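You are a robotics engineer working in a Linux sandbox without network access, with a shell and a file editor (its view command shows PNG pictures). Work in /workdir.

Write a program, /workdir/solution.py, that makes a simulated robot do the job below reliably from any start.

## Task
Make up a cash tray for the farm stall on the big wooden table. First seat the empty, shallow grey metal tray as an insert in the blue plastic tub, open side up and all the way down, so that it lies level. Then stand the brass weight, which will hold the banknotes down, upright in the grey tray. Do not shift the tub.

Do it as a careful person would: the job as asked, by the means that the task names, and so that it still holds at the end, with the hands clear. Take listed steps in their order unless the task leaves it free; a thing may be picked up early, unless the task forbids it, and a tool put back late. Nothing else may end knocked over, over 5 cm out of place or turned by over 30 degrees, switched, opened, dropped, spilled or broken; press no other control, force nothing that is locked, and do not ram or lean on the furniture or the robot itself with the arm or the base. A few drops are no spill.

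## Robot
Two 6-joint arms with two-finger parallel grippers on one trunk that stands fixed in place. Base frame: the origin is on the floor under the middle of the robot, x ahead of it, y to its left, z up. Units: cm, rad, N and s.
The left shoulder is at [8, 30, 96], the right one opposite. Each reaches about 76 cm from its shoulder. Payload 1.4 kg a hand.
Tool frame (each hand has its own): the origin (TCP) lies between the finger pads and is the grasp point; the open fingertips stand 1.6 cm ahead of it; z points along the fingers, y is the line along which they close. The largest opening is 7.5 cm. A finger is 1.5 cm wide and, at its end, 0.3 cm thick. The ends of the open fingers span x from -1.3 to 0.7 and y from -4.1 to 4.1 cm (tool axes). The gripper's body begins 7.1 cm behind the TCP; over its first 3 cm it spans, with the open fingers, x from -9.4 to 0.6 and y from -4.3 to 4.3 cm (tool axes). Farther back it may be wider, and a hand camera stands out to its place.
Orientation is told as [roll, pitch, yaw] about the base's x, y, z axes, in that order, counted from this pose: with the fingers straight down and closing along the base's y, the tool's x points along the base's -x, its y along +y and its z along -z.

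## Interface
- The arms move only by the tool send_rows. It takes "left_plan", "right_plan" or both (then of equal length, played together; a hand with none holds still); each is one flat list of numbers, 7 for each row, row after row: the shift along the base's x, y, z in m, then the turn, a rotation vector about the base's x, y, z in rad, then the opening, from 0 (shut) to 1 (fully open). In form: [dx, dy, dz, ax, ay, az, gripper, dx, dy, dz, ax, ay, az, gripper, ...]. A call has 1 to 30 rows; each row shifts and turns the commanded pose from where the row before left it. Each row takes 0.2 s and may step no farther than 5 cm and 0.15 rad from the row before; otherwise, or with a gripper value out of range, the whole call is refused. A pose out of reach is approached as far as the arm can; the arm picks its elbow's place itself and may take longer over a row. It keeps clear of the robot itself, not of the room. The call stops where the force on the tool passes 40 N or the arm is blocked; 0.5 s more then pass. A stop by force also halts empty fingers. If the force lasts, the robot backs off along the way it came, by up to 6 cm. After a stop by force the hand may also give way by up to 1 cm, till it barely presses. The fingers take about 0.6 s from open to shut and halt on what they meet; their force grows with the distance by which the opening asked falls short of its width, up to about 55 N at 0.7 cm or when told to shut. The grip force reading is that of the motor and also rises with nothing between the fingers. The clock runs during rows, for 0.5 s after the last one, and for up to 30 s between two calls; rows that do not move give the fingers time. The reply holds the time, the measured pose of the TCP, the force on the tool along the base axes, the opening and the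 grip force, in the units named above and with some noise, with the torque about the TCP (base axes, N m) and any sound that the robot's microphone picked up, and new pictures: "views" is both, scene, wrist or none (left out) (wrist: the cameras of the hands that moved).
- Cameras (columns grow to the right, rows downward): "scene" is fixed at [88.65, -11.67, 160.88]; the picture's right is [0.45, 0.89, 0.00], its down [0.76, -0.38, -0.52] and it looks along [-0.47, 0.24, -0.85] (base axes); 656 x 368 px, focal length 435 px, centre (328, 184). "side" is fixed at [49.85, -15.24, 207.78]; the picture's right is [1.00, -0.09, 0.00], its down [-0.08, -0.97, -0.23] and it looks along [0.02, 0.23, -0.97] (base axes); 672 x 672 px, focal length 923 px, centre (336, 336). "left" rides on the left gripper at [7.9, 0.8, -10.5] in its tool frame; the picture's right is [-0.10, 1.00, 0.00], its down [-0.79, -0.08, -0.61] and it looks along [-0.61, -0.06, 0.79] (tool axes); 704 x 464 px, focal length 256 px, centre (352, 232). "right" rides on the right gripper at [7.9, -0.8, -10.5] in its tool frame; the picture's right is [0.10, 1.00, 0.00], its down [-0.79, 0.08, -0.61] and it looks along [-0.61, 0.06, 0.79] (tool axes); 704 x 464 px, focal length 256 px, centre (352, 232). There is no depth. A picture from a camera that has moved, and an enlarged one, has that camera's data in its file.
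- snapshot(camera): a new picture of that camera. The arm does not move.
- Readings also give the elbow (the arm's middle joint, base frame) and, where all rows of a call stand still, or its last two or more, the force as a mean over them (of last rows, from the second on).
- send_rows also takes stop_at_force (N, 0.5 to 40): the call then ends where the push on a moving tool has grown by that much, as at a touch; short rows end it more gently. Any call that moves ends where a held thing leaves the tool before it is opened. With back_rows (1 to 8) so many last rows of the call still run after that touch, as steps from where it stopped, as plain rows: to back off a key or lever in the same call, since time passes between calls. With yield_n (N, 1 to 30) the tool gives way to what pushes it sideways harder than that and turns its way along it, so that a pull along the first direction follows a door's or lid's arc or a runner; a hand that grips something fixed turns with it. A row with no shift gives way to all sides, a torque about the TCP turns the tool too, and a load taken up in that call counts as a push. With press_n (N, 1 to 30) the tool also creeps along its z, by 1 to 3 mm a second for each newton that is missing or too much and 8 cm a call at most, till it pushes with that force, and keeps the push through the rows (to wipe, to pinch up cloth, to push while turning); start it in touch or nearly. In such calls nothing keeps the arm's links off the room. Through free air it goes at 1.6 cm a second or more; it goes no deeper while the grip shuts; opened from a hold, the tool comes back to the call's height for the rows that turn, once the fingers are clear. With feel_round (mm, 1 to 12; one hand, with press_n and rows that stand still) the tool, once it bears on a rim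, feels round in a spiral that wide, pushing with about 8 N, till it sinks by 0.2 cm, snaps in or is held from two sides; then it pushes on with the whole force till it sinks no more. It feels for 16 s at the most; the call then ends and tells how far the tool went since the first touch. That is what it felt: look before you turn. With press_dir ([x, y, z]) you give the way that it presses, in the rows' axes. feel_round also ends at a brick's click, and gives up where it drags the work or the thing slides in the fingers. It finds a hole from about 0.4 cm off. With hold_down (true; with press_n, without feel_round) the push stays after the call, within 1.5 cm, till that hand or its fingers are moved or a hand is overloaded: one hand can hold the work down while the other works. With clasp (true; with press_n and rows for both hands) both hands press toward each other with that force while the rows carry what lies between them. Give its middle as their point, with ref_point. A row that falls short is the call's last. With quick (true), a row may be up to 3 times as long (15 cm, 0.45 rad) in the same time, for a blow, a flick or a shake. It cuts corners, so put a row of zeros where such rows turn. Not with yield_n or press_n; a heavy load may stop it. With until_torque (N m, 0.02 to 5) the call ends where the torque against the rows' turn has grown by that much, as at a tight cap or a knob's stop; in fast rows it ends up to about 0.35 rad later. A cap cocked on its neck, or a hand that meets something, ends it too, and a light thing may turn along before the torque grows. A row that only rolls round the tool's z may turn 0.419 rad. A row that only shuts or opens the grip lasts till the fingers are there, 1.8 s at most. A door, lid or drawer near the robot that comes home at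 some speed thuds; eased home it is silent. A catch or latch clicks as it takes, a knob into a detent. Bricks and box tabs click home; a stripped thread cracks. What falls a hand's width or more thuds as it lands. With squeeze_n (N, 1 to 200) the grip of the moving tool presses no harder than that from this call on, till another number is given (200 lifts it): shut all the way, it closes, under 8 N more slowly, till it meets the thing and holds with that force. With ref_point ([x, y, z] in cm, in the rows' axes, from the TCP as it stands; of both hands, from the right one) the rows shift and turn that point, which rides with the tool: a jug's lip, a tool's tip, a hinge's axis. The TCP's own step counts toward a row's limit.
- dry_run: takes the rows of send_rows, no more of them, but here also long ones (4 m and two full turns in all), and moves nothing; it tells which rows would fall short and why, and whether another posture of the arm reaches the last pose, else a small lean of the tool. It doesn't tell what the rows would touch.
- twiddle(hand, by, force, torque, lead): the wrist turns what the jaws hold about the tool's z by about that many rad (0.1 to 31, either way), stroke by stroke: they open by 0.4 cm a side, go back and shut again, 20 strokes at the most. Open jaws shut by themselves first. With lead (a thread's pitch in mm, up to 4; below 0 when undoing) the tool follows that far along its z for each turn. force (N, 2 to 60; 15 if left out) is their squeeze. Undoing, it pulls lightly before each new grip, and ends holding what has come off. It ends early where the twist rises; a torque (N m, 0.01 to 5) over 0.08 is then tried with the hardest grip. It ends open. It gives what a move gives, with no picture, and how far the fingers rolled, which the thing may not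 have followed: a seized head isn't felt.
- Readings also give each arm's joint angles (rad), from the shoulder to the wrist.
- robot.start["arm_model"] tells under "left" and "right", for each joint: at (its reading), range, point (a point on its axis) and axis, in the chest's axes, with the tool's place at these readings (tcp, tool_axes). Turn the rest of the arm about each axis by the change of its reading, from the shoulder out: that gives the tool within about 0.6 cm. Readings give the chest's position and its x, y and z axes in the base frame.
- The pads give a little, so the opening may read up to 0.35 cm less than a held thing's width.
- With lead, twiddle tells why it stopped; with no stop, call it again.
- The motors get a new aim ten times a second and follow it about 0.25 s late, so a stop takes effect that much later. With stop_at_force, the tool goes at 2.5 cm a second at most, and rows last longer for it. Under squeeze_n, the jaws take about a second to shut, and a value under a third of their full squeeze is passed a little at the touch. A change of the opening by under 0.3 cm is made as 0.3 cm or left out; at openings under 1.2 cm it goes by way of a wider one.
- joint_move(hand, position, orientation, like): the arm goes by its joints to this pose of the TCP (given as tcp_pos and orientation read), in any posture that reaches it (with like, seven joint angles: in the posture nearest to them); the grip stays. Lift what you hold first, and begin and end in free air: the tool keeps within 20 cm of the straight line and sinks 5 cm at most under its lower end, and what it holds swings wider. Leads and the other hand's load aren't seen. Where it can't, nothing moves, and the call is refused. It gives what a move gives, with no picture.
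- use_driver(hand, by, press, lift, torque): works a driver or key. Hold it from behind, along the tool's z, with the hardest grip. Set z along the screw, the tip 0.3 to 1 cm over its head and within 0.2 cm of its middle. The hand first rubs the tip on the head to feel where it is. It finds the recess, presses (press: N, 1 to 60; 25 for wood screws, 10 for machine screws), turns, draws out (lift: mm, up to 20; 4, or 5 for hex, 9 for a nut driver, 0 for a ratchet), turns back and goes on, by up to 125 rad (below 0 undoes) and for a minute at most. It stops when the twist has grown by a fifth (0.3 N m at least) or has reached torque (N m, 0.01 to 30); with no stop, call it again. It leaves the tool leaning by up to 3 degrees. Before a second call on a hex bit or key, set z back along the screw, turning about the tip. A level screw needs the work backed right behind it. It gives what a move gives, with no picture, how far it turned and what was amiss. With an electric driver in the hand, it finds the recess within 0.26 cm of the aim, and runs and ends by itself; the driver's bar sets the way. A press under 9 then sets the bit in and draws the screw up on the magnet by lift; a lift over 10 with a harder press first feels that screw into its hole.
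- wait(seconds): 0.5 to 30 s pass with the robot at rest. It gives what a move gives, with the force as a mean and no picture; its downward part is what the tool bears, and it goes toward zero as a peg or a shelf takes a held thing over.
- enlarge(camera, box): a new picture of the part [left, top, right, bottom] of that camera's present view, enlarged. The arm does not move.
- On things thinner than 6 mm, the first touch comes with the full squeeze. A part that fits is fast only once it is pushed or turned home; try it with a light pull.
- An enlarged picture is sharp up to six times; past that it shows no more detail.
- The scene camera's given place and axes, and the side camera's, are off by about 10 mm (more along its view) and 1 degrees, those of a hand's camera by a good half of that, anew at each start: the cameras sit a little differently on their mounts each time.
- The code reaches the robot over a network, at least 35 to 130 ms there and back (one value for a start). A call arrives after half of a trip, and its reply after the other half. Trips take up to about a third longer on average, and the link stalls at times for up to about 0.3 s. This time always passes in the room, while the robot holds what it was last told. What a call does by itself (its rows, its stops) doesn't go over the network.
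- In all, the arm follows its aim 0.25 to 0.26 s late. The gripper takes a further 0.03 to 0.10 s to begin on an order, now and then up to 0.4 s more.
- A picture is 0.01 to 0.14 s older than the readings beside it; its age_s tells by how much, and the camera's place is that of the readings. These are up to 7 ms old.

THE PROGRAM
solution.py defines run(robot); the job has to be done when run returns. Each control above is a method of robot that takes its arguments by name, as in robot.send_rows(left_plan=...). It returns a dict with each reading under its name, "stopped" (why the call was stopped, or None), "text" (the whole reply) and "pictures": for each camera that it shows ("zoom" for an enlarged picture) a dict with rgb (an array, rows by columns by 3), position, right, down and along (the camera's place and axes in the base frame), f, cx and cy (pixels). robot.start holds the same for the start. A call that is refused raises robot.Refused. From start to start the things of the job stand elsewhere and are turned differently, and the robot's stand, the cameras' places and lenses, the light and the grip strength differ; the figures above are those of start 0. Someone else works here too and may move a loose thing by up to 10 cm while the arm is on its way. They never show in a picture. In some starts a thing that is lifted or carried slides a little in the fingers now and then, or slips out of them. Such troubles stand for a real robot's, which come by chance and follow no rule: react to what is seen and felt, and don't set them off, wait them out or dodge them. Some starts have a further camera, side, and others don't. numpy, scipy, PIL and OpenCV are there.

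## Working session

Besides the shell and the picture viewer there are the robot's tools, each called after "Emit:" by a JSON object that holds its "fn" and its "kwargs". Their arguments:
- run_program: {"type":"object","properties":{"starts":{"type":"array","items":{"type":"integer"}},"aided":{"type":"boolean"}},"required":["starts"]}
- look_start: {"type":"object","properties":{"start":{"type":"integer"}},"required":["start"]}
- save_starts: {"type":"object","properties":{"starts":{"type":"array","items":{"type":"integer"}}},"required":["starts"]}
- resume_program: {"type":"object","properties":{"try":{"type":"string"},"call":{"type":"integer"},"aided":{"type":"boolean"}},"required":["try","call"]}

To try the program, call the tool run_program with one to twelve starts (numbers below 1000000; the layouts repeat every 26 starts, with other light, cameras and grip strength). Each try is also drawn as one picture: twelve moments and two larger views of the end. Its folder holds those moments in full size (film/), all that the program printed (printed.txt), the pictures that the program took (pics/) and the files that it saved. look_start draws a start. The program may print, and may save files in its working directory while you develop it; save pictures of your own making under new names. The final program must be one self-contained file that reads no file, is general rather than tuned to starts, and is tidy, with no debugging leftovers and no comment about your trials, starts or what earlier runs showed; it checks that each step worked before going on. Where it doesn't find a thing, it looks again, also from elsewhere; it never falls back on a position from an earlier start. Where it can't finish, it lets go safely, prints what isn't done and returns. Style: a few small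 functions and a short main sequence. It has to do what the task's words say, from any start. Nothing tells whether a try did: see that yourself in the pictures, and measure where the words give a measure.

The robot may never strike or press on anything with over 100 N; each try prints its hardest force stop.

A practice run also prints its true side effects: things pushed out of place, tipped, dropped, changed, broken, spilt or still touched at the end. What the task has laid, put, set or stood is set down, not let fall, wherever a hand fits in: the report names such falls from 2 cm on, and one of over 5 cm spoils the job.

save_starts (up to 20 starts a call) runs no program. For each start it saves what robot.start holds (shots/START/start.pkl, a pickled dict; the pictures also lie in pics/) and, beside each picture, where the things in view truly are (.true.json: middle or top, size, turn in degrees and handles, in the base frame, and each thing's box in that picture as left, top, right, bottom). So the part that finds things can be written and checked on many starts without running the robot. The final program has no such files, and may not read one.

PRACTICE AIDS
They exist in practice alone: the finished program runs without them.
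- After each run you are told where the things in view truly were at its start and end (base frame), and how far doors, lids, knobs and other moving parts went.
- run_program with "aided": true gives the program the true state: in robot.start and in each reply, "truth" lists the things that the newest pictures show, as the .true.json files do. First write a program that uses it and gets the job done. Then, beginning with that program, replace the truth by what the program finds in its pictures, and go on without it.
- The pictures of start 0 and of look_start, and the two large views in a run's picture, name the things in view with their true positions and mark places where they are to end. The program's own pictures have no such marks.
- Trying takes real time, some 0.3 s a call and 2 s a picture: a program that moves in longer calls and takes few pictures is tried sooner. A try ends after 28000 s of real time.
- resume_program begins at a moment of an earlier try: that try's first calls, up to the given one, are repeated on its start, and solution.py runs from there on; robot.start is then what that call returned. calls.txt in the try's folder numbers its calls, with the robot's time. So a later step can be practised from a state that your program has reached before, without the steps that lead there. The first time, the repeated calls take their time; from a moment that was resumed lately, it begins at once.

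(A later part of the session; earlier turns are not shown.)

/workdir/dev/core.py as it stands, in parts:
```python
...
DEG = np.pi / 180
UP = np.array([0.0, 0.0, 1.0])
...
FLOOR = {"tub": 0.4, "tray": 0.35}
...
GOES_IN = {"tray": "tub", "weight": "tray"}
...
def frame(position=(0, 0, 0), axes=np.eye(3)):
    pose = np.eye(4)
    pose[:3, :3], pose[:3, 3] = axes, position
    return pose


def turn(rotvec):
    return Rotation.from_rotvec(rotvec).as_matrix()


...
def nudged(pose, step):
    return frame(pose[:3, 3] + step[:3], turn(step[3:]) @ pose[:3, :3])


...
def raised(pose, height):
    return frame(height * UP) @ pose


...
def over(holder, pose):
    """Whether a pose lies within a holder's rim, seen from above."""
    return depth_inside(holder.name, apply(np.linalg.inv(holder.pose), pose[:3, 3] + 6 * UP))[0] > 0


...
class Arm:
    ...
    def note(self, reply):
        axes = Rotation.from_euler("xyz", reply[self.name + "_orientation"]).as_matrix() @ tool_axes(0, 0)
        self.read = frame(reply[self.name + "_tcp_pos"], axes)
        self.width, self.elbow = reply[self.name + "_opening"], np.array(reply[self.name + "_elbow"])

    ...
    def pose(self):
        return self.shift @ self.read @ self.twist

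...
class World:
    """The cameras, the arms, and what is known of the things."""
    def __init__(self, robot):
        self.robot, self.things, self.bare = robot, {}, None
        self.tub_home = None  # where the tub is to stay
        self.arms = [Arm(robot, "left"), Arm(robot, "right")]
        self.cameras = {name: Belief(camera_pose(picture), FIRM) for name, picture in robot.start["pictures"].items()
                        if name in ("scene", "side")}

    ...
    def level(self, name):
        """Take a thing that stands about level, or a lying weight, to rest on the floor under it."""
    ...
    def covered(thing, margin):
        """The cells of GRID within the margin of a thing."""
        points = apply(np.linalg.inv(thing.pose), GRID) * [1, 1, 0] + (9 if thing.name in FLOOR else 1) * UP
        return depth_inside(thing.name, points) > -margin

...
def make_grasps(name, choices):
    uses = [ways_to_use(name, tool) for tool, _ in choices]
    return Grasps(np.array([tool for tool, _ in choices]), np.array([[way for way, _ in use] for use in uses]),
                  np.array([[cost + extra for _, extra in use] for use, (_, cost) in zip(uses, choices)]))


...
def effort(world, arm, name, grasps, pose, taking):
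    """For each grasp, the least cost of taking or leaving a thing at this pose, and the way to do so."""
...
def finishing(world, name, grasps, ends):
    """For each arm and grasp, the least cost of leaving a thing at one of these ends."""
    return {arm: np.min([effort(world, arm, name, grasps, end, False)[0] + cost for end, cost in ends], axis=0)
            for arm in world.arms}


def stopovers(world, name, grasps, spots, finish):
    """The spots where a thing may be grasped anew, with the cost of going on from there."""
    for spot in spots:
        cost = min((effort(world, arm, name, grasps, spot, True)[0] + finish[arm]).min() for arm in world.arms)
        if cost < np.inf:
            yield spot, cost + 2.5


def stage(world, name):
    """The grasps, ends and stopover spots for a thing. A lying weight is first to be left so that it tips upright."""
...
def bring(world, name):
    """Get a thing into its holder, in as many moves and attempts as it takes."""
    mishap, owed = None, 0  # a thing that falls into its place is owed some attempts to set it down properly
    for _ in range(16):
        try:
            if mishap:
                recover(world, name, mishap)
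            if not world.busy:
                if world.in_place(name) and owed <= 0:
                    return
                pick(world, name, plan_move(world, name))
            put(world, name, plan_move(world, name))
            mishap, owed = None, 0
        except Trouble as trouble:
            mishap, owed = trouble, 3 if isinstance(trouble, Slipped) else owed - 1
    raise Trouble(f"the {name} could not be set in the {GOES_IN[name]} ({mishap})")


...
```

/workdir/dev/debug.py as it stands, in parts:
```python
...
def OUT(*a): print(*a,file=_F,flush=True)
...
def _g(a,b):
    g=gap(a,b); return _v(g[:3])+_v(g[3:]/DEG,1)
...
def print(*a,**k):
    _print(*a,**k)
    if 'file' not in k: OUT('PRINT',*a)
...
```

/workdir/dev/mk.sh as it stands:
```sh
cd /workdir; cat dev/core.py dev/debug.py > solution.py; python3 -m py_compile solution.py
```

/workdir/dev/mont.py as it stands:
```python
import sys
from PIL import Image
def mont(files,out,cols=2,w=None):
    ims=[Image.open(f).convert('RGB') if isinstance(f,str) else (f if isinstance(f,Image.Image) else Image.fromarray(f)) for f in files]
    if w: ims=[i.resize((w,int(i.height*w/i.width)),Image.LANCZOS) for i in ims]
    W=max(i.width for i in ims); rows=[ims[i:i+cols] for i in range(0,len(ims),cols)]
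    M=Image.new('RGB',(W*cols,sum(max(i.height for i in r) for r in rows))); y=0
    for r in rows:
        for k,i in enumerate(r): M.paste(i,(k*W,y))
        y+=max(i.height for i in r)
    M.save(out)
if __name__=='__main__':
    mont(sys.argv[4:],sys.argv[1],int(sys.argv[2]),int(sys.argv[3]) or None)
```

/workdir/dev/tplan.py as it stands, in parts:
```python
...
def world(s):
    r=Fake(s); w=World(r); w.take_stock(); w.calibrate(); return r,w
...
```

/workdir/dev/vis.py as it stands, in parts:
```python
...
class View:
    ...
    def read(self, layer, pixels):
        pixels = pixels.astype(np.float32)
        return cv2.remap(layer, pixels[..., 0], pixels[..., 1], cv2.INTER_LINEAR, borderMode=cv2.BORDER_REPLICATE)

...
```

```bash
cd /workdir && cp solution.py dev/final_029.py && cmp solution.py dev/core.py && sh dev/mk.sh && cat dev/data.py
```

```text
import sys,pickle,glob,json,time; sys.path.insert(0,'dev')
import core
from core import *
from mont import mont
NAMES={'tray':('nut catch tray',1.0,90),'weight':('500 gram weight',2.95,0),'tub':('blue tray',0.4,0)}
def truth(lst):
    T={t['name']:t for t in lst}; out={}
    for n,(k,h,dy) in NAMES.items():
        if k in T:
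            t=T[k]; c=np.array(t.get('centre',t.get('top')))
            out[n]=frame(c-h*UP,turn(UP*DEG*(t['yaw']+dy)))
    return out
class Fake:
    def __init__(s,n):
        s.start=pickle.load(open(f'shots/{n}/start.pkl','rb'))
        s.truth=truth(sum([json.load(open(f))['things'] for f in glob.glob(f'shots/{n}/pics/*.true.json')],[]))
    def snapshot(s,camera): return {'pictures':{camera:s.start['pictures'][camera]}}
    def enlarge(s,camera,box):
        p=dict(s.start['pictures'][camera]); l,t,r,b=box; k=2
        p['rgb']=cv2.resize(p['rgb'][t:b,l:r],None,fx=k,fy=k,interpolation=cv2.INTER_CUBIC); p['f']*=k; p['cx']=(p['cx']-l)*k; p['cy']=(p['cy']-t)*k
        return {'pictures':{'zoom':p}}
SHOTS=sorted(int(x.split('/')[1]) for x in glob.glob('shots/*'))
def yawerr(A,B): return (np.degrees(np.arctan2(A[1,0],A[0,0])-np.arctan2(B[1,0],B[0,0]))+90)%180-90
```

Emit:
{"fn": "save_starts", "kwargs": {"starts": [13,14,15,16,17,18,19,20,21,22,23,24,25,39]}}

```text
shots/13: start.pkl, pics/000_scene.true.json, pics/000_right.true.json, pics/000_left.true.json, pics/000_side.true.json
shots/14: start.pkl, pics/000_scene.true.json, pics/000_right.true.json, pics/000_left.true.json, pics/000_side.true.json
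shots/15: start.pkl, pics/000_scene.true.json, pics/000_right.true.json, pics/000_left.true.json, pics/000_side.true.json
shots/16: start.pkl, pics/000_scene.true.json, pics/000_right.true.json, pics/000_left.true.json, pics/000_side.true.json
shots/17: start.pkl, pics/000_scene.true.json, pics/000_right.true.json, pics/000_left.true.json, pics/000_side.true.json
shots/18: start.pkl, pics/000_scene.true.json, pics/000_right.true.json, pics/000_left.true.json, pics/000_side.true.json
shots/19: start.pkl, pics/000_scene.true.json, pics/000_right.true.json, pics/000_left.true.json, pics/000_side.true.json
shots/20: start.pkl, pics/000_scene.true.json, pics/000_right.true.json, pics/000_left.true.json, pics/000_side.true.json
shots/21: start.pkl, pics/000_scene.true.json, pics/000_right.true.json, pics/000_left.true.json, pics/000_side.true.json
shots/22: start.pkl, pics/000_scene.true.json, pics/000_right.true.json, pics/000_left.true.json, pics/000_side.true.json
shots/23: start.pkl, pics/000_scene.true.json, pics/000_right.true.json, pics/000_left.true.json, pics/000_side.true.json
shots/24: start.pkl, pics/000_scene.true.json, pics/000_right.true.json, pics/000_left.true.json, pics/000_side.true.json
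shots/25: start.pkl, pics/000_scene.true.json, pics/000_right.true.json, pics/000_left.true.json, pics/000_side.true.json
shots/39: start.pkl, pics/000_scene.true.json, pics/000_right.true.json, pics/000_left.true.json, pics/000_side.true.json
```

Emit:
{"fn": "run_program", "kwargs": {"starts": [39], "aided": true}}

```text
start 39: the program ran to its end; ended at 190 s after 172 calls; force stops 0; side effects: none; picture: runs/031_start39/film.png
truly, at the start (base frame, cm): nut catch tray middle [57.4, 26.3, 81.0], turned 172.0 degrees; blue tray top [61.0, 1.1, 80.4], turned -31.0 degrees; 500 gram weight middle [56.4, -27.2, 83.0], turned -99.0 degrees; plastic tub middle [61.0, 1.1, 82.7], turned -31.0 degrees
truly, at the end (base frame, cm): nut catch tray middle [61.8, 0.5, 81.4], turned 60.0 degrees; blue tray top [60.8, 1.3, 80.4], turned -30.0 degrees; 500 gram weight middle [62.1, 1.0, 83.8], turned -105.0 degrees
the tray is in the tub
the weight is in the tray
```

```bash
cd /workdir && ls runs | tail -5; grep -E "PLAN|PRINT|FIND|EXAM|END" runs/031_start39/out.txt | cut -c1-220; grep -n "" runs/029_start39/calls.txt | sed -n 60,140p | cut -d: -f2- | tr '\n' ';'; ls runs/029_start39/pics | head -20; ls runs/029_start39/pics | wc -l
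```

```text
029_start47
029_start48
029_start49
029_start51
031_start39
FIND call 3 tub [62.32 2.70 80.00] yaw 148.8 tilt 0.0 | err [1.32 1.60 0.00] yaw -0.2 T tilt None
FIND call 3 tray [59.04 28.03 80.00] yaw 81.3 tilt 0.0 | err [1.64 1.73 0.00] yaw -0.7 T tilt 0
FIND call 3 weight [57.44 -25.88 80.00] yaw -0.1 tilt 0.0 | err [1.04 1.32 -0.05] yaw -81.1 T tilt 0
PLAN tray call 21 left tcp [-7.3 0.0 2.2] r=52.4 yaw,lean,tilt=[2 20 -0] m=4.7 -> rest [-1.0 0.0 3.4] tip 15 cpu 3.0
PLAN tray call 59 left tcp [-7.2 -0.0 2.3] r=52.6 yaw,lean,tilt=[2 20 -0] m=1.3 -> rest [-1.0 0.0 3.4] tip 15 cpu 1.1 r=56.0 yaw,lean,tilt=[-96 20 15] m=3.1
PRINT the tray is in the tub
PLAN weight call 91 right tcp [0.0 0.0 2.4] r=51.4 yaw,lean,tilt=[43 45 -0] m=12.6 -> rest [-1.5 0.0 0.3] tip 0 cpu 0.2
PLAN weight call 133 right tcp [-0.0 -0.1 2.1] r=51.6 yaw,lean,tilt=[43 45 -0] m=10.4 -> rest [-0.0 0.0 0.4] tip 0 cpu 0.1 r=64.6 yaw,lean,tilt=[12 45 0] m=4.8
PRINT the weight is in the tray
END clock 190.4 calls 172
60 72.0 s enlarge;61 72.1 s enlarge;62 72.2 s snapshot;63 75.6 s send_rows;64 76.4 s send_rows;65 76.5 s enlarge;66 76.6 s enlarge;67 76.7 s snapshot;68 84.0 s send_rows;69 84.8 s send_rows;70 84.8 s enlarge;71 85.0 s enlarge;72 85.0 s snapshot;73 87.6 s send_rows;74 87.7 s enlarge;75 87.8 s enlarge;76 87.9 s snapshot;77 90.8 s send_rows;78 91.6 s send_rows;79 92.4 s send_rows;80 92.5 s enlarge;81 92.6 s enlarge;82 92.7 s snapshot;83 95.4 s send_rows;84 96.2 s send_rows;85 97.0 s send_rows;86 97.1 s enlarge;87 97.2 s enlarge;88 97.3 s snapshot;89 99.8 s send_rows;90 100.5 s send_rows;91 101.3 s send_rows;92 101.4 s enlarge;93 101.5 s enlarge;94 101.6 s snapshot;95 104.3 s send_rows;96 105.3 s send_rows;97 106.3 s send_rows;98 107.9 s send_rows;99 108.8 s send_rows;100 109.6 s send_rows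;101 111.6 s send_rows;102 111.7 s enlarge;103 111.8 s enlarge;104 111.9 s snapshot;105 117.1 s send_rows;106 122.9 s send_rows;107 123.9 s send_rows;108 124.7 s send_rows;109 124.8 s enlarge;110 124.8 s enlarge;111 124.9 s snapshot;112 128.0 s send_rows;113 128.8 s send_rows;114 128.8 s enlarge;115 128.9 s enlarge;116 129.0 s snapshot;117 131.7 s send_rows;118 132.5 s send_rows;119 133.2 s send_rows;120 133.3 s enlarge;121 133.4 s enlarge;122 133.5 s snapshot;123 135.9 s send_rows;124 136.7 s send_rows;125 137.4 s send_rows;126 138.6 s send_rows;127 139.6 s send_rows;128 140.7 s send_rows;129 141.5 s send_rows;130 142.2 s send_rows;131 143.1 s send_rows;132 144.1 s send_rows;133 145.3 s send_rows;134 146.1 s send_rows;135 146.2 s enlarge;136 146.2 s enlarge;137 146.3 s snapshot;138 149.4 s send_rows;139 150.2 s send_rows;140 151.0 s send_rows;000_left.json
000_left.png
000_right.json
000_right.png
000_scene.json
000_scene.png
000_side.json
000_side.png
002_scene.json
002_scene.png
003_side.json
003_side.png
004_zoom.json
004_zoom.png
005_zoom.json
005_zoom.png
006_zoom.json
006_zoom.png
007_zoom.json
007_zoom.png
538
```

```bash
cd /workdir && cat dev/resume.py; echo ======; cat dev/extra.py; echo =====; cat runs/031_start39/out.txt | cut -c1-200 | sed -n 1,80p
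```

```text
def _unpack(r):
    r=dict(r)
    if r.get('pictures'): r['pictures']={k:dict(p,rgb=cv2.imdecode(p['rgb'],1)) for k,p in r['pictures'].items()}
    return r
def _resumed(robot,path,n):
    st,log,looks=pickle.load(open(f'/workdir/runs/{path}/log.pkl','rb'))
    robot.start=_unpack(st); w=World(robot); S=looks[n][1]
    w.cameras={n:Belief(p,FIRM) for n,p in S['cams'].items()}
    r=robot.wait(seconds=0.5)
    for A,d in zip(w.arms,S['arms']):
        A.__dict__.update({k:d[k] for k in('shift','twist','seen_at','mount','given_mount')}); A.note(r); A.aim=A.read; A.opening=A.width
    return w
def _peek(w,arm,label):
    w.robot.snapshot(camera='scene'); T=_TRUE['500 gram weight']
    OUT(f"   PEEK {label} centre {T['centre']} tilt {T.get('tilt')} tcp {_v(arm.pose[:3,3])} width {arm.width} force {_LOG[-2][2].get(arm.name+'_finger_force')}")
======

# fault injection: (distance from the tub's middle, height of the foot, tilt, direction of tilt)
_MODES={(112,33):dict(tray=(9,8,0,0),weight=(0,8,0,0)),
        (78,100):dict(tray=(5,8,0,0),weight=(7.5,8,0,0)),
        (106,51):dict(tray=(12,8,0,0),weight=(0,7,25,90)),
        (144,39):dict(tray=(7,8,0,0),weight=(20,5,30,90)),
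        (142,20):dict(tray=(3,8,0,0),weight=(20,5,30,180)),
        (88,-24):dict(tray=(10,8,0,0),weight=(10,8,0,0))}
_MODE={}
_put=put
def put(w,name,plan):
    if name not in _MODE: return _put(w,name,plan)
    D,h,tilt,way=_MODE.pop(name); arm=plan.arm; tub=w.things['tub'].pose
    a=arm.polar(arm.pose); b=arm.polar(raised(w.things[GOES_IN[name]].pose@plan.rest,7.5)@np.linalg.inv(arm.held.grasp))
    for s in np.linspace(0,1,100):
        T=arm.from_polar(*(a+(b-a)*s))@arm.held.grasp
        if np.linalg.norm(gap(T,tub)[:2])<=D: break
    arm.carry(T,2.0)
    axis=turn(way*DEG*UP)@arm.pose[:3,1]
    T=frame([*T[:2,3],TABLE+h],turn(axis*tilt*DEG)@T[:3,:3])
    if tilt: arm.carry(T,1.0)
    arm.held=None; arm.grip(FULLY_OPEN); arm.move(raised(arm.pose,2.5),rounds=1); arm.opening=0.0
    OUT('INJECT',name,T[:3,3].round(1))
    raise Slipped(f'the {name} was dropped for practice')
_run1=_run
def _run(robot):
    p=robot.start['pictures']['scene']['position']
    for k,m in _MODES.items():
        if abs(k[0]-p[0])<1.1 and abs(k[1]-p[1])<1.1: _MODE.update(m)
    OUT('MODE',_MODE)
    _run1(robot)
=====
   move right z=100.0 calls 1 err [0.08 0.14 -0.02][0.2 0.6 -0.1] lead [-0.08 -0.14 0.02][-0.2 -0.6 0.1] m 9.0
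FIND call 3 tub [62.32 2.70 80.00] yaw 148.8 tilt 0.0 | err [1.32 1.60 0.00] yaw -0.2 T tilt None
FIND call 3 tray [59.04 28.03 80.00] yaw 81.3 tilt 0.0 | err [1.64 1.73 0.00] yaw -0.7 T tilt 0
FIND call 3 weight [57.44 -25.88 80.00] yaw -0.1 tilt 0.0 | err [1.04 1.32 -0.05] yaw -81.1 T tilt 0
CAL tub:0.76/0.91/0.71/0.69/0.79/0.19=0.82 tray:0.73/0.00/0.77/0.80/0.00/0.00=0.79 weight:0.73/0.00/0.00/0.00/0.58/0.70=0.70
      tub [62.02 2.19 80.00] yaw 149.0 tilt 0.0 | err [1.02 1.09 -0.00] yaw 0.0 T tilt None
      tray [58.53 27.21 80.00] yaw 81.2 tilt 0.0 | err [1.13 0.91 0.00] yaw -0.8 T tilt 0
      weight [57.33 -25.92 80.00] yaw -0.1 tilt 0.0 | err [0.93 1.28 -0.05] yaw -81.1 T tilt 0
   move left z=96.0 calls 2 err [0.09 -0.12 -0.04][-0.1 0.1 -0.2] lead [0.44 0.19 -0.12][0.4 -0.4 0.3] m 6.7
 SURVEY left 24.0 mount [-0.70 0.14 1.25][-0.0 0.1 -0.0] hand [1.20 1.03 0.53][-1.7 -1.0 -0.9] tub:0.63=0.63 tray:0.74=0.74 weight:0.21=0.21
   move left z=100.0 calls 2 err [0.02 0.01 -0.10][0.0 0.2 -0.0] lead [-0.04 -0.22 0.01][-0.7 0.0 -0.2] m 8.7
   move right z=96.0 calls 2 err [0.07 -0.11 0.09][-0.0 0.2 -0.1] lead [0.19 0.01 -0.24][-0.4 0.3 0.3] m 6.6
 SURVEY right -24.0 mount [-0.19 -0.01 0.84][0.1 0.1 -0.0] hand [0.57 0.90 0.26][-0.8 3.1 3.3] tub:0.79=0.79 tray:0.46=0.46 weight:0.71=0.71
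   move right z=100.0 calls 2 err [0.00 -0.02 -0.12][0.1 0.3 0.0] lead [-0.02 0.19 0.15][0.1 -0.2 -0.1] m 10.1
PLAN tray call 21 left tcp [-7.3 0.0 2.2] r=52.4 yaw,lean,tilt=[2 20 -0] m=4.7 -> rest [-1.0 0.0 3.4] tip 15 cpu 3.0
   move left z=91.0 calls 1 err [-0.31 -0.33 0.52][-0.6 0.3 -0.4] lead [0.11 0.25 -0.51][0.3 0.3 0.2] m 2.0
   move left z=88.2 calls 2 err [-0.11 -0.07 -0.14][-0.1 0.3 -0.1] lead [0.35 0.42 -0.45][0.5 0.1 0.3] m 2.9
 LOOK 0 call 27 t=36.1 cpu 2.2 left tub:0.72/0.69/0.67=0.72 tray:0.76/0.78/0.67=0.74 hand+[-0.32 -0.16 -0.09][-0.2 -0.6 0.4] w=3.19
      tub [62.06 2.18 80.00] yaw 149.2 tilt 0.0 | err [1.06 1.08 -0.00] yaw 0.2 T tilt None
      tray [58.53 27.23 80.00] yaw 81.4 tilt 0.0 | err [1.13 0.93 0.00] yaw -0.6 T tilt 0
   move left z=84.5 calls 3 err [-0.18 0.20 -0.71][0.4 0.6 -0.2] lead [0.24 0.07 0.66][-0.3 -0.7 -0.2] m 3.6
 LOOK 1 call 33 t=41.5 cpu 2.2 left tub:0.72/0.68/0.58=0.67 tray:0.75/0.77/0.63=0.73 hand+[-0.00 -0.10 0.00][0.3 0.1 -0.1] w=3.19
      tub [62.06 2.20 80.00] yaw 149.2 tilt 0.0 | err [1.06 1.10 -0.00] yaw 0.2 T tilt None
      tray [58.54 27.22 80.00] yaw 81.3 tilt 0.0 | err [1.14 0.92 0.00] yaw -0.7 T tilt 0
   move left z=82.2 calls 3 err [0.10 -0.04 0.35][-0.2 -0.6 -0.2] lead [-0.05 0.08 -0.48][-0.1 0.8 0.2] m 4.0
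 LOOK 2 call 39 t=46.6 cpu 2.2 left tub:0.71/0.69/0.58=0.67 tray:0.75/0.77/0.61=0.72 hand+[0.06 0.01 0.05][0.1 -0.3 -0.1] w=3.19
      tub [62.06 2.19 80.00] yaw 149.2 tilt 0.0 | err [1.06 1.09 -0.00] yaw 0.2 T tilt None
      tray [58.52 27.22 80.00] yaw 81.2 tilt 0.0 | err [1.12 0.92 0.00] yaw -0.8 T tilt 0
   move left z=82.2 calls 1 err [0.08 0.04 0.02][-0.2 -0.3 -0.0] lead [-0.15 0.08 -0.53][0.1 1.0 0.3] m 3.9
   grip 0 -> 0.27 drift [0.05 0.07 0.02][-0.1 0.0 0.0] at z=82.24
   move left z=83.2 calls 6 err [0.16 -0.01 0.23][-0.2 -0.4 0.0] lead [0.44 0.13 1.07][0.4 -1.5 -0.0] m 3.7
   move left z=85.7 calls 3 err [0.14 0.00 0.19][-0.0 -0.3 0.1] lead [0.41 0.14 1.32][0.2 -2.0 -0.0] m 3.2
 LOOK 3 call 53 t=58.8 cpu 2.2 left tub:0.71/0.65/0.59=0.67 tray:0.70/0.76/0.56=0.68 hand+[-0.05 -0.05 0.04][-0.1 0.3 0.1] w=0.27
      tub [62.06 2.20 80.00] yaw 149.2 tilt 0.0 | err [1.06 1.10 -0.00] yaw 0.2 T tilt None
      tray [58.65 27.16 83.66] yaw 81.8 tilt 0.6 | err [1.15 0.87 0.06] yaw -0.2 T tilt 0
      grasp [0.12 -0.01 0.07][0.2 0.0 -0.4]
   move left z=90.3 calls 3 err [0.21 0.05 0.55][-0.1 -0.4 -0.0] lead [0.29 0.16 0.33][0.7 -1.0 -0.1] m 1.5
 LOOK 4 call 59 t=64.9 cpu 2.1 left tub:0.70/0.41/0.60=0.65 tray:0.70/0.76/0.58=0.69 hand+[0.01 -0.06 0.04][-0.1 0.1 0.2] w=0.27
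      tub [62.06 2.19 80.00] yaw 149.0 tilt 0.0 | err [1.06 1.09 -0.00] yaw 0.0 T tilt None
      tray [58.73 27.22 88.57] yaw 81.3 tilt 0.3 | err [1.12 0.82 0.07] yaw 0.3 T tilt 0
      grasp [0.11 -0.02 0.08][0.1 -0.0 -0.5]
PLAN tray call 59 left tcp [-7.2 -0.0 2.3] r=52.6 yaw,lean,tilt=[2 20 -0] m=1.3 -> rest [-1.0 0.0 3.4] tip 15 cpu 1.1 r=56.0 yaw,lean,tilt=[-96 20 15] m=3.1
   move left z=90.2 calls 2 err [-0.06 0.08 -0.12][0.7 0.3 0.1] lead [0.48 -0.58 0.40][-1.5 -1.8 -0.6] m 1.3
 LOOK 5 call 64 t=75.6 cpu 2.4 left tub:0.71/0.90/0.72=0.79 tray:0.66/0.83/0.63=0.71 hand+[0.27 0.33 0.35][0.7 -2.8 0.4] w=0.27
      tub [62.01 2.18 80.00] yaw 149.1 tilt 0.0 | err [1.01 1.08 -0.00] yaw 0.1 T tilt None
      tray [63.24 2.14 90.26] yaw -31.1 tilt 16.9 | err [1.07 1.06 0.12] yaw -1.1 T tilt 18
      grasp [0.10 -0.06 0.11][0.6 0.2 -0.6]
   move left z=88.3 calls 2 err [-0.02 -0.07 -0.02][-0.3 -0.0 -0.2] lead [0.53 -0.38 0.18][-0.9 -1.4 -0.2] m 1.2
 LOOK 6 call 69 t=80.2 cpu 2.9 left tub:0.70/0.88/0.65=0.76 tray:0.64/0.83/0.59=0.69 weight:0.78/0.00/0.20=0.41 hand+[-0.02 -0.04 0.01][0.1 0.1 -0.1] w=0.27
      tub [62.01 2.16 80.00] yaw 149.2 tilt 0.0 | err [1.01 1.06 -0.00] yaw 0.2 T tilt None
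      tray [62.85 1.45 87.88] yaw -31.2 tilt 15.0 | err [1.13 1.09 0.14] yaw -1.2 T tilt 16
      grasp [0.08 -0.05 0.14][0.9 0.3 -0.6]
   move left z=85.7 calls 3 err [0.06 0.03 0.12][-0.1 0.1 0.0] lead [0.74 -0.47 0.63][-0.7 -2.2 -0.4] m 1.8
 LOOK 7 call 75 t=86.1 cpu 2.4 left tub:0.72/0.89/0.61=0.76 tray:0.59/0.79/0.47=0.62 hand+[-0.05 0.02 -0.01][-0.3 0.2 0.0] w=0.27
      tub [62.01 2.17 80.00] yaw 149.1 tilt 0.0 | err [1.01 1.07 -0.00] yaw 0.1 T tilt None
      tray [62.93 1.64 85.41] yaw -30.6 tilt 14.9 | err [1.11 1.08 0.17] yaw -0.6 T tilt 16
      grasp [0.07 -0.01 0.17][0.8 0.3 -0.5]
   move left z=84.1 calls 3 err [-0.14 0.08 -0.31][0.1 0.3 0.1] lead [0.72 -0.52 0.58][-0.6 -1.9 -0.8] m 2.3
 LOOK 8 call 81 t=91.4 cpu 2.4 left tub:0.74/0.89/0.59=0.76 tray:0.55/0.74/0.57=0.62 hand+[-0.07 -0.04 -0.06][-0.2 -0.1 0.1] w=0.27
      tub [62.02 2.18 80.00] yaw 149.0 tilt 0.0 | err [1.02 1.08 -0.00] yaw 0.0 T tilt None
      tray [62.71 1.64 83.26] yaw -30.7 tilt 15.0 | err [1.09 1.08 0.03] yaw -0.7 T tilt 15
      grasp [0.06 0.01 0.18][1.2 0.3 -0.5]
   move left z=83.9 calls 3 err [-0.14 0.09 -0.41][0.1 0.3 -0.0] lead [0.61 -0.47 0.51][-0.5 -2.0 -0.4] m 2.3
   grip 0.9 -> 0.91 drift [-0.13 0.07 -0.12][0.1 0.4 0.2] at z=83.39
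   move left z=85.0 calls 2 err [-0.04 -0.04 -0.30][0.0 -0.3 -0.2] lead [0.05 -0.04 0.47][-0.1 -0.4 0.0] m 2.1
   move left z=91.0 calls 1 err [0.05 0.06 0.34][-0.2 -0.7 -0.1] lead [-0.22 0.02 0.13][0.1 0.3 0.1] m 0.3
 LOOK 9 call 91 t=101.7 cpu 2.3 left tub:0.75/0.90/0.86=0.83 tray:0.80/0.80/0.77=0.82 hand+[-0.19 -0.09 -0.12][0.3 -0.5 0.2] w=0.91
      tub [61.84 2.39 80.00] yaw 149.6 tilt 0.0 | err [1.04 1.09 -0.00] yaw -0.4 T tilt None
      tray [62.86 1.56 80.61] yaw -30.1 tilt 0.6 | err [1.05 1.06 0.21] yaw -0.1 T tilt 0
PRINT the tray is in the tub
PLAN weight call 91 right tcp [0.0 0.0 2.4] r=51.4 yaw,lean,tilt=[43 45 -0] m=12.6 -> rest [-1.5 0.0 0.3] tip 0 cpu 0.2
   move left z=100.0 calls 2 err [-0.16 -0.21 -0.07][-0.2 0.2 -0.2] lead [-0.12 -0.02 -0.11][-0.0 0.2 0.4] m 8.9
   move right z=91.0 calls 1 err [-0.32 -0.22 0.55][0.2 0.0 -0.8] lead [0.17 0.33 -0.40][0.1 -0.1 0.7] m 10.5
   move right z=89.9 calls 2 err [0.21 0.05 0.13][-0.1 -0.4 0.3] lead [-0.13 0.45 -0.66][0.2 0.3 0.3] m 10.8
 LOOK 10 call 99 t=115.2 cpu 0.7 right weight:0.59/0.67/0.77=0.72 hand+[0.29 -0.11 -0.66][0.7 0.3 0.0] w=7.49
      weight [57.32 -25.91 80.00] yaw -0.2 tilt 0.0 | err [0.92 1.29 -0.05] yaw -81.2 T tilt 0
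   move right z=86.9 calls 3 err [-0.03 0.06 -0.17][-0.1 0.1 -0.0] lead [0.23 0.06 -0.24][-0.2 0.3 -0.2] m 11.7
 LOOK 11 call 105 t=118.9 cpu 0.8 right weight:0.57/0.66/0.66=0.67 hand+[-0.02 -0.08 -0.04][-0.0 0.1 0.0] w=7.49
      weight [57.34 -25.91 80.00] yaw -0.3 tilt 0.0 | err [0.94 1.29 -0.05] yaw -81.3 T tilt 0
   move right z=82.4 calls 3 err [-0.13 0.02 -0.31][-0.1 0.3 -0.0] lead [-0.08 -0.08 -0.43][0.2 0.4 0.2] m 12.9
```

```bash
cd /workdir && for c in scene left; do cat runs/029_start39/pics/000_$c.json | tr -d ' \n' | cut -c1-300; echo; cat shots/39/pics/000_$c.json | tr -d ' \n'| cut -c1-300; echo; done
cat > dev/res39.py <<'EOF'


_init=World.__init__
def _init2(w,robot):
    robot.start=pickle.load(open('/workdir/shots/39/start.pkl','rb')); _init(w,robot); r=robot.wait(seconds=0.5)
    for A in w.arms: A.note(r); A.aim=A.read; A.opening=A.width
World.__init__=_init2
EOF
cat > dev/costs.py <<'EOF'


_plan3=plan_move
def plan_move(w,name):
    G,ends,spots=stage(w,name); t=w.things[name]; fin=finishing(w,name,G,ends)
    s=' '.join(f"{a.name} finish {fin[a].min():.1f} ({np.isfinite(fin[a]).sum()}) off {_g(a.pose,a.read)}" for a in w.arms)
    if w.busy:
        g=make_grasps(name,[(np.linalg.inv(t.grasp),0)]); a=w.busy
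        s+=f" | held direct {finishing(w,name,g,ends)[a].min():.1f}"
    else:
        for a in w.arms:
            c=effort(w,a,name,G,t.pose,True)[0]+fin[a]; s+=f" | {a.name} direct {c.min():.1f} finish {fin[a][c.argmin()]:.1f}"
    OUT('COSTS',s)
    return _plan3(w,name)
EOF
cat dev/core.py dev/debug.py dev/costs.py dev/res39.py > solution.py; python3 -m py_compile solution.py
```

```text
{"position":[119.34,13.63,151.64],"right":[-0.112,0.9937,0.0],"down":[0.6327,0.0713,-0.7711],"along":[-0.7663,-0.0863,-0.6367],"f":505.5,"cx":328.0,"cy":184.0,"age_s":0.112}

{"position":[119.34,13.63,151.64],"right":[-0.112,0.9937,0.0],"down":[0.6327,0.0713,-0.7711],"along":[-0.7663,-0.0863,-0.6367],"f":505.5,"cx":328.0,"cy":184.0,"age_s":0.112}

{"position":[16.36,49.13,112.02],"right":[0.0945,0.9954,0.0148],"down":[0.7889,-0.0839,0.6087],"along":[0.6072,-0.0458,-0.7933],"f":255.6,"cx":352.0,"cy":232.0,"age_s":0.044}

{"position":[16.36,49.13,112.02],"right":[0.0945,0.9954,0.0148],"down":[0.7889,-0.0839,0.6087],"along":[0.6072,-0.0458,-0.7933],"f":255.6,"cx":352.0,"cy":232.0,"age_s":0.044}
```

Emit:
{"fn": "resume_program", "kwargs": {"try": "029_start39", "call": 104, "aided": true}}

```text
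start 39: the program ran to its end; ended at 301 s after 169 calls; force stops 0; side effects: none; picture: runs/032_start39/film.png
truly, at the start (base frame, cm): nut catch tray middle [57.4, 26.3, 81.0], turned 172.0 degrees; blue tray top [61.0, 1.1, 80.4], turned -31.0 degrees; 500 gram weight middle [56.4, -27.2, 83.0], turned -99.0 degrees; plastic tub middle [61.0, 1.1, 82.7], turned -31.0 degrees
truly, at the end (base frame, cm): nut catch tray middle [61.9, 0.3, 81.4], turned 59.0 degrees; blue tray top [60.9, 1.1, 80.4], turned -31.0 degrees; 500 gram weight middle [58.8, 1.0, 83.8], turned -111.0 degrees
the tray is in the tub
the weight is in the tray
```

```bash
cd /workdir && grep -E "PLAN|PRINT|FIND|EXAM|END|COSTS|SURVEY" runs/032_start39/out.txt | cut -c1-260
```

```text
FIND call 6 tub [62.32 2.70 80.00] yaw 148.8 tilt 0.0 | err [1.32 1.60 0.00] yaw -0.2 T tilt None
FIND call 6 tray [60.36 27.85 80.00] yaw -0.5 tilt 0.0 | err [1.66 1.65 0.00] yaw -0.5 T tilt 0
FIND call 6 weight [57.44 -25.87 80.00] yaw -0.1 tilt 0.0 | err [1.04 1.33 -0.05] yaw -81.1 T tilt 0
 SURVEY left 24.0 mount [-0.71 0.14 1.28][-0.0 0.1 -0.0] hand [1.18 1.12 0.46][-1.8 -1.0 -0.8] tub:0.61=0.61 tray:0.75=0.75 weight:0.21=0.21
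 SURVEY right -24.0 mount [-0.19 -0.01 0.85][0.1 0.1 -0.0] hand [0.24 0.99 0.35][-1.0 2.9 2.9] tub:0.81=0.81 tray:0.60=0.60 weight:0.77=0.77
COSTS left finish 9.8 (30) off [1.18 1.12 0.46][-0.6 -1.9 -0.9] right finish 1.5 (11) off [0.24 0.99 0.35][1.1 2.9 2.8] | left direct 9.7 finish 9.8 | right direct inf finish inf
PLAN tray call 24 left tcp [-7.3 0.0 2.1] r=46.5 yaw,lean,tilt=[-87 5 -0] m=7.4 -> rest [-1.0 -0.0 3.4] tip 15 cpu 2.7
COSTS left finish 10.1 (28) off [1.09 0.96 0.35][-1.2 -1.6 0.1] right finish 1.5 (11) off [0.24 0.99 0.35][1.1 2.9 2.8] | held direct 11.8
PLAN tray call 61 left tcp [-7.3 -0.0 2.3] r=46.6 yaw,lean,tilt=[-86 6 -1] m=2.9 -> rest [-1.1 -0.0 3.4] tip 15 cpu 1.3 r=56.0 yaw,lean,tilt=[-95 6 14] m=2.4
PRINT the tray is in the tub
COSTS left finish 0.3 (12) off [1.01 0.72 1.18][-1.8 -2.4 -0.5] right finish 0.4 (12) off [0.24 0.99 0.35][1.1 2.9 2.8] | left direct inf finish inf | right direct 0.5 finish 0.5
PLAN weight call 91 right tcp [0.0 0.0 2.4] r=51.3 yaw,lean,tilt=[44 45 -0] m=12.3 -> rest [-1.5 0.0 0.3] tip 0 cpu 0.2
COSTS left finish 0.4 (10) off [1.01 0.72 1.18][2.6 1.4 0.5] right finish 1.3 (8) off [0.45 0.55 -0.65][3.5 -1.4 2.2] | held direct 3.3
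PLAN weight call 129 right tcp [-0.0 -0.0 2.3] r=51.0 yaw,lean,tilt=[45 44 1] m=8.3 -> rest [-3.0 -1.2 0.3] tip 0 cpu 0.1 r=62.9 yaw,lean,tilt=[10 45 0] m=3.0
PRINT the weight is in the tray
END clock 300.8 calls 169
```

```bash
cd /workdir && nproc && cat runs/02[3-6]_*/out.txt | grep -B4 -E "^PLAN tray.* r=.* r=" | grep "grasp" | sed 's/[][]/ /g' | awk '{print $2,$3,$4,$5,$6,$7}' > /tmp/g.txt; python3 -c "
import numpy as np
a=np.loadtxt('/tmp/g.txt'); print(a.shape); print(np.round(a.mean(0),2),np.round(a.std(0),2),np.round(np.abs(a).max(0),2))"
for d in runs/02[3-6]_*; do echo $d $(grep -c "^PLAN tray" $d/out.txt) $(grep -c "^PLAN weight" $d/out.txt) $(grep -c "looking again" $d/out.txt); done | awk '$2/2-$4>2 || $3/2-$4>2'
```

```text
2
(50, 6)
[ 0.01 -0.04  0.1   0.2  -0.15 -0.13] [0.08 0.1  0.18 1.08 0.8  0.5 ] [0.17 0.33 0.64 3.5  2.9  1.6 ]
runs/025_start138 2 7 1
```

Emit:
{"fn": "resume_program", "kwargs": {"try": "029_start39", "call": 20, "aided": true}}

```text
start 39: the program ran to its end; ended at 352 s after 319 calls; force stops 0; side effects: none; picture: runs/033_start39/film.png
truly, at the start (base frame, cm): nut catch tray middle [57.4, 26.3, 81.0], turned 172.0 degrees; blue tray top [61.0, 1.1, 80.4], turned -31.0 degrees; 500 gram weight middle [56.4, -27.2, 83.0], turned -99.0 degrees; plastic tub middle [61.0, 1.1, 82.7], turned -31.0 degrees
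truly, at the end (base frame, cm): nut catch tray middle [62.2, 0.4, 81.4], turned 57.0 degrees; blue tray top [61.2, 1.0, 80.4], turned -32.0 degrees; 500 gram weight middle [60.8, 1.4, 83.8], turned -62.0 degrees
the tray is not where it was; looking again
the tray is in the tub
the weight is in the tray
```

```bash
cd /workdir && grep -E "PLAN|PRINT|END|COSTS" runs/033_start39/out.txt | cut -c1-260; echo; grep -E "PLAN|PRINT|END|COSTS" runs/025_start138/out.txt | cut -c1-200
```

```text
COSTS left finish 9.8 (30) off [1.22 1.04 0.52][-0.5 -1.9 -1.1] right finish 1.4 (11) off [0.55 0.96 0.25][1.2 3.0 3.2] | left direct 11.3 finish 10.8 | right direct inf finish inf
PLAN tray call 21 left tcp [-7.3 0.0 2.2] r=52.4 yaw,lean,tilt=[2 20 -0] m=4.6 -> rest [-1.0 0.0 3.4] tip 15 cpu 2.4
PRINT the tray is not where it was; looking again
COSTS left finish 9.8 (31) off [1.22 1.04 0.52][-0.5 -1.9 -1.1] right finish 1.4 (12) off [0.55 0.96 0.25][1.2 3.0 3.2] | left direct 14.1 finish 12.6 | right direct inf finish inf
PLAN tray call 34 left tcp [-7.3 0.0 2.2] r=57.9 yaw,lean,tilt=[-0 35 0] m=5.7 -> rest [16.0 -22.8 0.0] tip 0 cpu 2.8
COSTS left finish 10.3 (28) off [0.70 0.81 0.42][-1.3 -1.7 -0.6] right finish 1.5 (11) off [0.55 0.96 0.25][1.2 3.0 3.2] | held direct inf
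PLAN tray call 71 left tcp [-7.3 -0.2 2.1] r=58.2 yaw,lean,tilt=[-0 35 0] m=2.6 -> rest [14.4 -20.3 -0.0] tip 0 cpu 1.0 r=46.8 yaw,lean,tilt=[-86 35 0] m=7.1
COSTS left finish 10.0 (21) off [1.21 1.56 0.06][-0.6 -2.4 0.3] right finish 1.4 (11) off [0.55 0.96 0.25][1.2 3.0 3.2] | left direct 10.0 finish 10.0 | right direct inf finish inf
PLAN tray call 101 left tcp [-7.3 0.0 2.2] r=46.8 yaw,lean,tilt=[93 10 0] m=7.6 -> rest [-1.0 -0.0 3.4] tip 15 cpu 2.3
COSTS left finish 7.2 (29) off [1.12 0.55 0.42][-0.5 -2.2 0.1] right finish 1.4 (11) off [0.55 0.96 0.25][1.2 3.0 3.2] | held direct 11.8
PLAN tray call 139 left tcp [-7.3 0.3 2.4] r=46.6 yaw,lean,tilt=[93 9 0] m=3.1 -> rest [17.5 -25.4 0.0] tip 0 cpu 1.0 r=46.8 yaw,lean,tilt=[86 9 -0] m=5.8
COSTS left finish 6.9 (28) off [1.28 0.81 0.35][-0.2 -2.6 -0.1] right finish 1.4 (11) off [0.55 0.96 0.25][1.2 3.0 3.2] | left direct 6.8 finish 6.9 | right direct inf finish inf
PLAN tray call 166 left tcp [-7.3 0.0 2.1] r=46.8 yaw,lean,tilt=[-94 5 -0] m=8.1 -> rest [-1.0 0.0 1.7] tip 10 cpu 2.8
COSTS left finish 10.2 (30) off [1.15 1.19 0.43][-0.5 -1.2 -0.4] right finish 1.4 (11) off [0.55 0.96 0.25][1.2 3.0 3.2] | held direct 11.8
PLAN tray call 207 left tcp [-7.3 -0.0 2.4] r=46.8 yaw,lean,tilt=[-94 5 -1] m=3.3 -> rest [-1.1 0.0 3.4] tip 15 cpu 1.0 r=56.0 yaw,lean,tilt=[-95 5 14] m=2.3
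PRINT the tray is in the tub
COSTS left finish 0.3 (12) off [0.94 1.02 0.71][-0.6 -1.4 -0.4] right finish 0.4 (12) off [0.55 0.96 0.25][1.2 3.0 3.2] | left direct inf finish inf | right direct 0.5 finish 0.5
PLAN weight call 243 right tcp [0.0 0.0 2.4] r=51.5 yaw,lean,tilt=[-5 45 0] m=17.2 -> rest [-1.5 -0.0 0.3] tip 0 cpu 0.2
COSTS left finish 0.3 (12) off [0.94 1.02 0.71][1.2 1.0 0.0] right finish 0.4 (12) off [0.32 1.22 -0.94][-2.3 4.3 2.8] | held direct 0.3
PLAN weight call 279 right tcp [0.1 0.0 2.4] r=51.7 yaw,lean,tilt=[-4 41 -5] m=12.9 -> rest [-1.5 0.0 0.4] tip 0 cpu 0.1 r=64.4 yaw,lean,tilt=[9 45 -0] m=4.6
PRINT the weight is in the tray
END clock 351.5 calls 319

PLAN tray call 24 left tcp [-7.3 0.0 2.2] r=45.2 yaw,lean,tilt=[-31 25 0] m=11.8 -> rest [-0.9 0.0 1.0] tip 5 cpu 0.1
PLAN tray call 59 left tcp [-7.2 -0.1 2.4] r=45.5 yaw,lean,tilt=[-30 26 0] m=10.3 -> rest [-0.9 -0.0 1.0] tip 5 cpu 0.1 r=49.6 yaw,lean,tilt=[-73 26 5] m=6.2
PRINT the tray is in the tub
PLAN weight call 91 left tcp [0.0 0.0 2.4] r=61.6 yaw,lean,tilt=[-3 45 -0] m=5.7 -> rest [0.0 0.0 0.3] tip 0 cpu 0.2
PRINT the weight slipped out of the fingers; looking again
PLAN weight call 136 right tcp [0.0 0.0 2.1] r=50.0 yaw,lean,tilt=[-5 16 0] m=5.6 -> rest [-3.7 -40.6 1.8] tip 90 cpu 15.6
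PLAN weight call 171 right tcp [-0.0 -0.0 2.0] r=50.1 yaw,lean,tilt=[-3 17 0] m=3.6 -> rest [-3.8 -35.6 1.7] tip 90 cpu 8.8 r=46.1 yaw,lean,tilt=[-94 16 12] m=7.3
PLAN weight call 201 right tcp [0.0 0.0 2.1] r=45.8 yaw,lean,tilt=[-94 -16 0] m=7.1 -> rest [-6.8 -14.8 0.5] tip 25 cpu 11.9
PLAN weight call 234 right tcp [-0.4 -0.0 1.9] r=45.7 yaw,lean,tilt=[-96 -17 -0] m=5.7 -> rest [-6.8 -14.8 0.5] tip 25 cpu 5.6 r=52.8 yaw,lean,tilt=[-0 49 0] m=17.3
PLAN weight call 265 left tcp [0.0 0.0 2.4] r=55.9 yaw,lean,tilt=[31 35 0] m=5.7 -> rest [0.0 0.0 0.3] tip 0 cpu 0.2
PLAN weight call 303 left tcp [0.2 -0.0 2.3] r=56.3 yaw,lean,tilt=[31 35 1] m=3.1 -> rest [0.0 -0.0 0.3] tip 0 cpu 0.1 r=56.8 yaw,lean,tilt=[14 35 0] m=6.0
PRINT the weight is in the tray
END clock 359.6 calls 334
```

```bash
cd /workdir && cp dev/final_029.py solution.py && python3 - <<'EOF'
s=open('dev/core.py').read()
def rep(a,b):
    global s
    assert s.count(a)==1,a
    s=s.replace(a,b)
rep('''        self.tub_home = None  # where the tub is to stay
''','''        self.tub_home = None  # where the tub is to stay
        self.stops = 0  # how often the thing in work has been set down
''')
rep('''    """The spots where a thing may be grasped anew, with the cost of going on from there."""''',
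    '''    """The spots where a thing may be grasped anew, with the cost of going on. Each further stop counts for more."""''')
rep('''            yield spot, cost + 2.5
''','''            yield spot, cost + 2.5 + 3 * world.stops
''')
rep('''    mishap, owed = None, 0  # a thing that falls into its place is owed some attempts to set it down properly
    for _ in range(16):''','''    mishap, owed = None, 0  # a thing that falls into its place is owed some attempts to set it down properly
    world.stops = 0
    for _ in range(16):''')
rep('''            mishap, owed = None, 0
        except''','''            mishap, owed, world.stops = None, 0, world.stops + 1
        except''')
open('dev/core.py','w').write(s)
EOF
diff dev/final_029.py dev/core.py
cat > dev/tloop.py <<'EOF'
from tplan import *
part=int(sys.argv[1]); N=int(sys.argv[2]); layouts=[int(x) for x in sys.argv[3:]] or range(26)
yawof=lambda T:np.arctan2(T[1,0],T[0,0])
def fits(w,n):
    t=w.things[n]; c=w.covered(t,0.0)
    if (w.bare[c]==0).mean()>0.03: return False
    return not any((c&w.covered(o,0.8)).any() for o in w.things.values() if o is not t)
def noisy(w,name,rng,base,rising):
    def jig(a):
        b=base[a.name]; a.shift=frame(b[:3]+rng.normal(0,.3,3)); a.twist=frame(axes=turn(b[3:]+rng.normal(0,.6*DEG,3)))
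    out=''; w.stops=0; t=w.things[name]
    for a in w.arms: a.snags=[]; jig(a)
    for hop in range(10):
        try: plan=plan_move(w,name)
        except Trouble: return out+'N'
        a=plan.arm; jig(a); meant=over(w.things[GOES_IN[name]],w.things[GOES_IN[name]].pose@plan.rest)
        dev=np.r_[rng.normal([0,0,.1],[.08,.1,.15]),rng.normal(0,[1,.8,.5])*DEG]
        t.grasp=np.linalg.inv(nudged(plan.take,dev)); a.held=t
        try: p2=plan_move(w,name)
        except Trouble: out+='b'; a.held=None; a.snags.append(raised(t.pose@plan.take,8)); jig(a); continue
        G,ends,_=stage(w,name); d=finishing(w,name,make_grasps(name,[(np.linalg.inv(t.grasp),0)]),ends)[a].min()
        a.held=None; P=w.things[GOES_IN[name]].pose@p2.rest
        t.pose=frame(P[:3,3]+np.r_[rng.normal(0,.1,2),0],turn((yawof(P)+rng.normal(0,DEG))*UP)); w.level(name); jig(a)
        if over(w.things[GOES_IN[name]],P):
            t.pose=w.things[GOES_IN[name]].pose@frame([0,0,FLOOR[GOES_IN[name]]]); return out+f'D{d:.0f}'
        out+='s' if not meant else 'i' if d==np.inf else 'c'
        w.stops+=rising
    return out+'X'
for s in layouts:
    if len(layouts)>2 and s%2!=part: continue
    r,w=world(s); P={n:t.pose for n,t in w.things.items()}; res={0:[],1:[]}
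    for k in range(N):
        rng=np.random.default_rng([s,k,part])
        for _ in range(500):
            for n in P: w.things[n].pose=P[n]
            if k%2:
                a=rng.uniform(0,7); d=rng.uniform(4,10)
                w.things['tray'].pose=frame(P['tray'][:3,3]+[d*np.cos(a),d*np.sin(a),0],turn((yawof(P['tray'])+rng.uniform(-.3,.3))*UP))
            if not k%2 or fits(w,'tray'): break
        Q={n:t.pose for n,t in w.things.items()}
        base={a.name:np.r_[rng.normal(0,.6,3),rng.normal(0,1.6*DEG,3)] for a in w.arms}
        for rising in (0,1):
            if rising and len(res[0][-1].split('/')[0].rstrip('0123456789'))<3 and len(res[0][-1].split('/')[-1].rstrip('0123456789'))<3: res[1].append(res[0][-1]); continue
            for n in Q: w.things[n].pose=Q[n]
            g=np.random.default_rng([s,k,part,1]); x=noisy(w,'tray',g,base,rising)
            res[rising].append(x+'/'+(noisy(w,'weight',g,base,rising) if 'D' in x else '-'))
    print(s,'old',' '.join(res[0]),flush=True)
    if res[0]!=res[1]: print(s,'new',' '.join(res[1]),flush=True)
EOF
(OMP_NUM_THREADS=1 python3 dev/tloop.py 0 8 > /tmp/l0.txt 2>&1 &  OMP_NUM_THREADS=1 python3 dev/tloop.py 1 8 > /tmp/l1.txt 2>&1; wait); sort -n -s /tmp/l0.txt /tmp/l1.txt
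```

```text
604a605
>         self.stops = 0  # how often the thing in work has been set down
898c899
<     """The spots where a thing may be grasped anew, with the cost of going on from there."""
---
>     """The spots where a thing may be grasped anew, with the cost of going on. Each further stop counts for more."""
902c903
<             yield spot, cost + 2.5
---
>             yield spot, cost + 2.5 + 3 * world.stops
1046a1048
>     world.stops = 0
1056c1058
<             mishap, owed = None, 0
---
>             mishap, owed, world.stops = None, 0, world.stops + 1
0 old D0/sD-0 sD0/D1 D1/sD-0 sD1/sD-0 D0/sD-0 D0/sD-0 D1/sD-0 sD1/sD-0
1 old D0/D-0 D1/D-0 D0/D-0 D0/D-0 D0/D-0 D0/D-0 D0/D-0 D0/D-0
2 old D0/D0 sD1/D0 sD2/D-0 D3/D-0 D3/D-0 sD1/D0 sD1/D0 sD3/D0
3 old sD1/D0 sD1/D0 sD0/D0 sD1/D0 sD2/D0 D1/D0 sD1/D0 sD1/D0
4 old D1/sD0 D1/sD0 D1/sD0 D1/sD0 D0/sD-0 D1/sD0 D1/sD0 D1/sD0
5 old D1/D0 D1/D0 D1/D0 D0/D0 D0/D0 D0/D0 D1/D0 D0/D0
6 old D0/D-0 D0/D-0 D0/D-0 D1/D-0 D0/D-0 D1/D-0 D0/D-0 D0/D-0
7 old D1/D-0 D2/D-0 D1/D0 D1/D-0 D2/D0 D6/D-0 D1/D-0 D1/D0
8 old D1/D-0 D1/D-0 D1/D-0 D0/D-0 D2/D-0 D1/D-0 D1/D-0 D1/D-0
9 old D0/D0 D0/D0 D0/D0 D0/D0 D0/D-0 D0/D0 D0/D0 D0/D-0
10 old D0/D0 D0/D0 D0/D0 D1/D0 D0/D0 D0/D0 D0/D0 D0/D0
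11 old sD0/D-0 sD1/D0 D6/D-0 D0/D-0 D4/D-0 D0/D-0 sD1/D-0 sD1/D-0
12 old sD1/D0 sD0/D-0 sD0/D0 sD1/D-0 sD1/D0 sD0/D0 sD0/D0 sD0/D-0
13 old D11/D0 D10/D0 D11/D0 sD7/D0 N/- D5/D0 D8/D0 cD10/D0
14 old D3/D1 D0/D1 D1/D1 D0/D2 D1/D3 D0/D1 D1/sD0 D1/D1
15 old D2/D-0 D3/D-0 sD0/D-0 sD1/D-0 D2/D0 sD0/D-0 sD0/D0 D1/D-0
16 old ssD3/D0 ssD1/D0 ssD3/D0 ssD1/D0 sD5/D0 ssD2/D0 ssD1/D0 ssD3/D0
16 new ssD3/D0 sD6/D0 sD5/D0 sD7/D0 sD5/D0 ssD2/D0 sD4/D0 sD7/D0
17 old sD0/D0 sD1/D0 sD1/D0 sD1/D0 sD1/D0 sD1/D0 sD1/D0 sD1/D0
18 old D1/D0 D2/D0 D1/D0 D3/D0 D2/D-0 D1/D0 D2/D-0 D2/D0
19 old sD1/D-0 sD0/D-0 sD0/D-0 sD0/D-0 sD1/D-0 sD1/D-0 sD0/D-0 sD1/D0
20 old sD1/D0 D1/D0 sD0/D-0 D1/D0 sD0/D0 D3/D0 sD2/D0 sD1/D0
21 old D2/D1 sD1/D1 D1/D2 cD1/D2 sD1/D2 sD1/D0 D1/D2 sD0/D1
22 old D0/D-0 D0/D-0 D1/D-0 D0/D-0 D0/D-0 D1/D-0 D0/D-0 D0/D-0
23 old D0/D1 D0/D0 D0/D0 D0/D0 D1/D0 D0/D1 D0/D0 D0/D1
24 old D1/D-0 D1/D-0 D0/D-0 D0/D-0 D0/D-0 D0/D-0 D0/D-0 D1/D-0
25 old D1/D0 sD0/D0 D0/D-0 D0/D0 D1/D-0 D0/D-0 D1/D-0 D0/D-0
```

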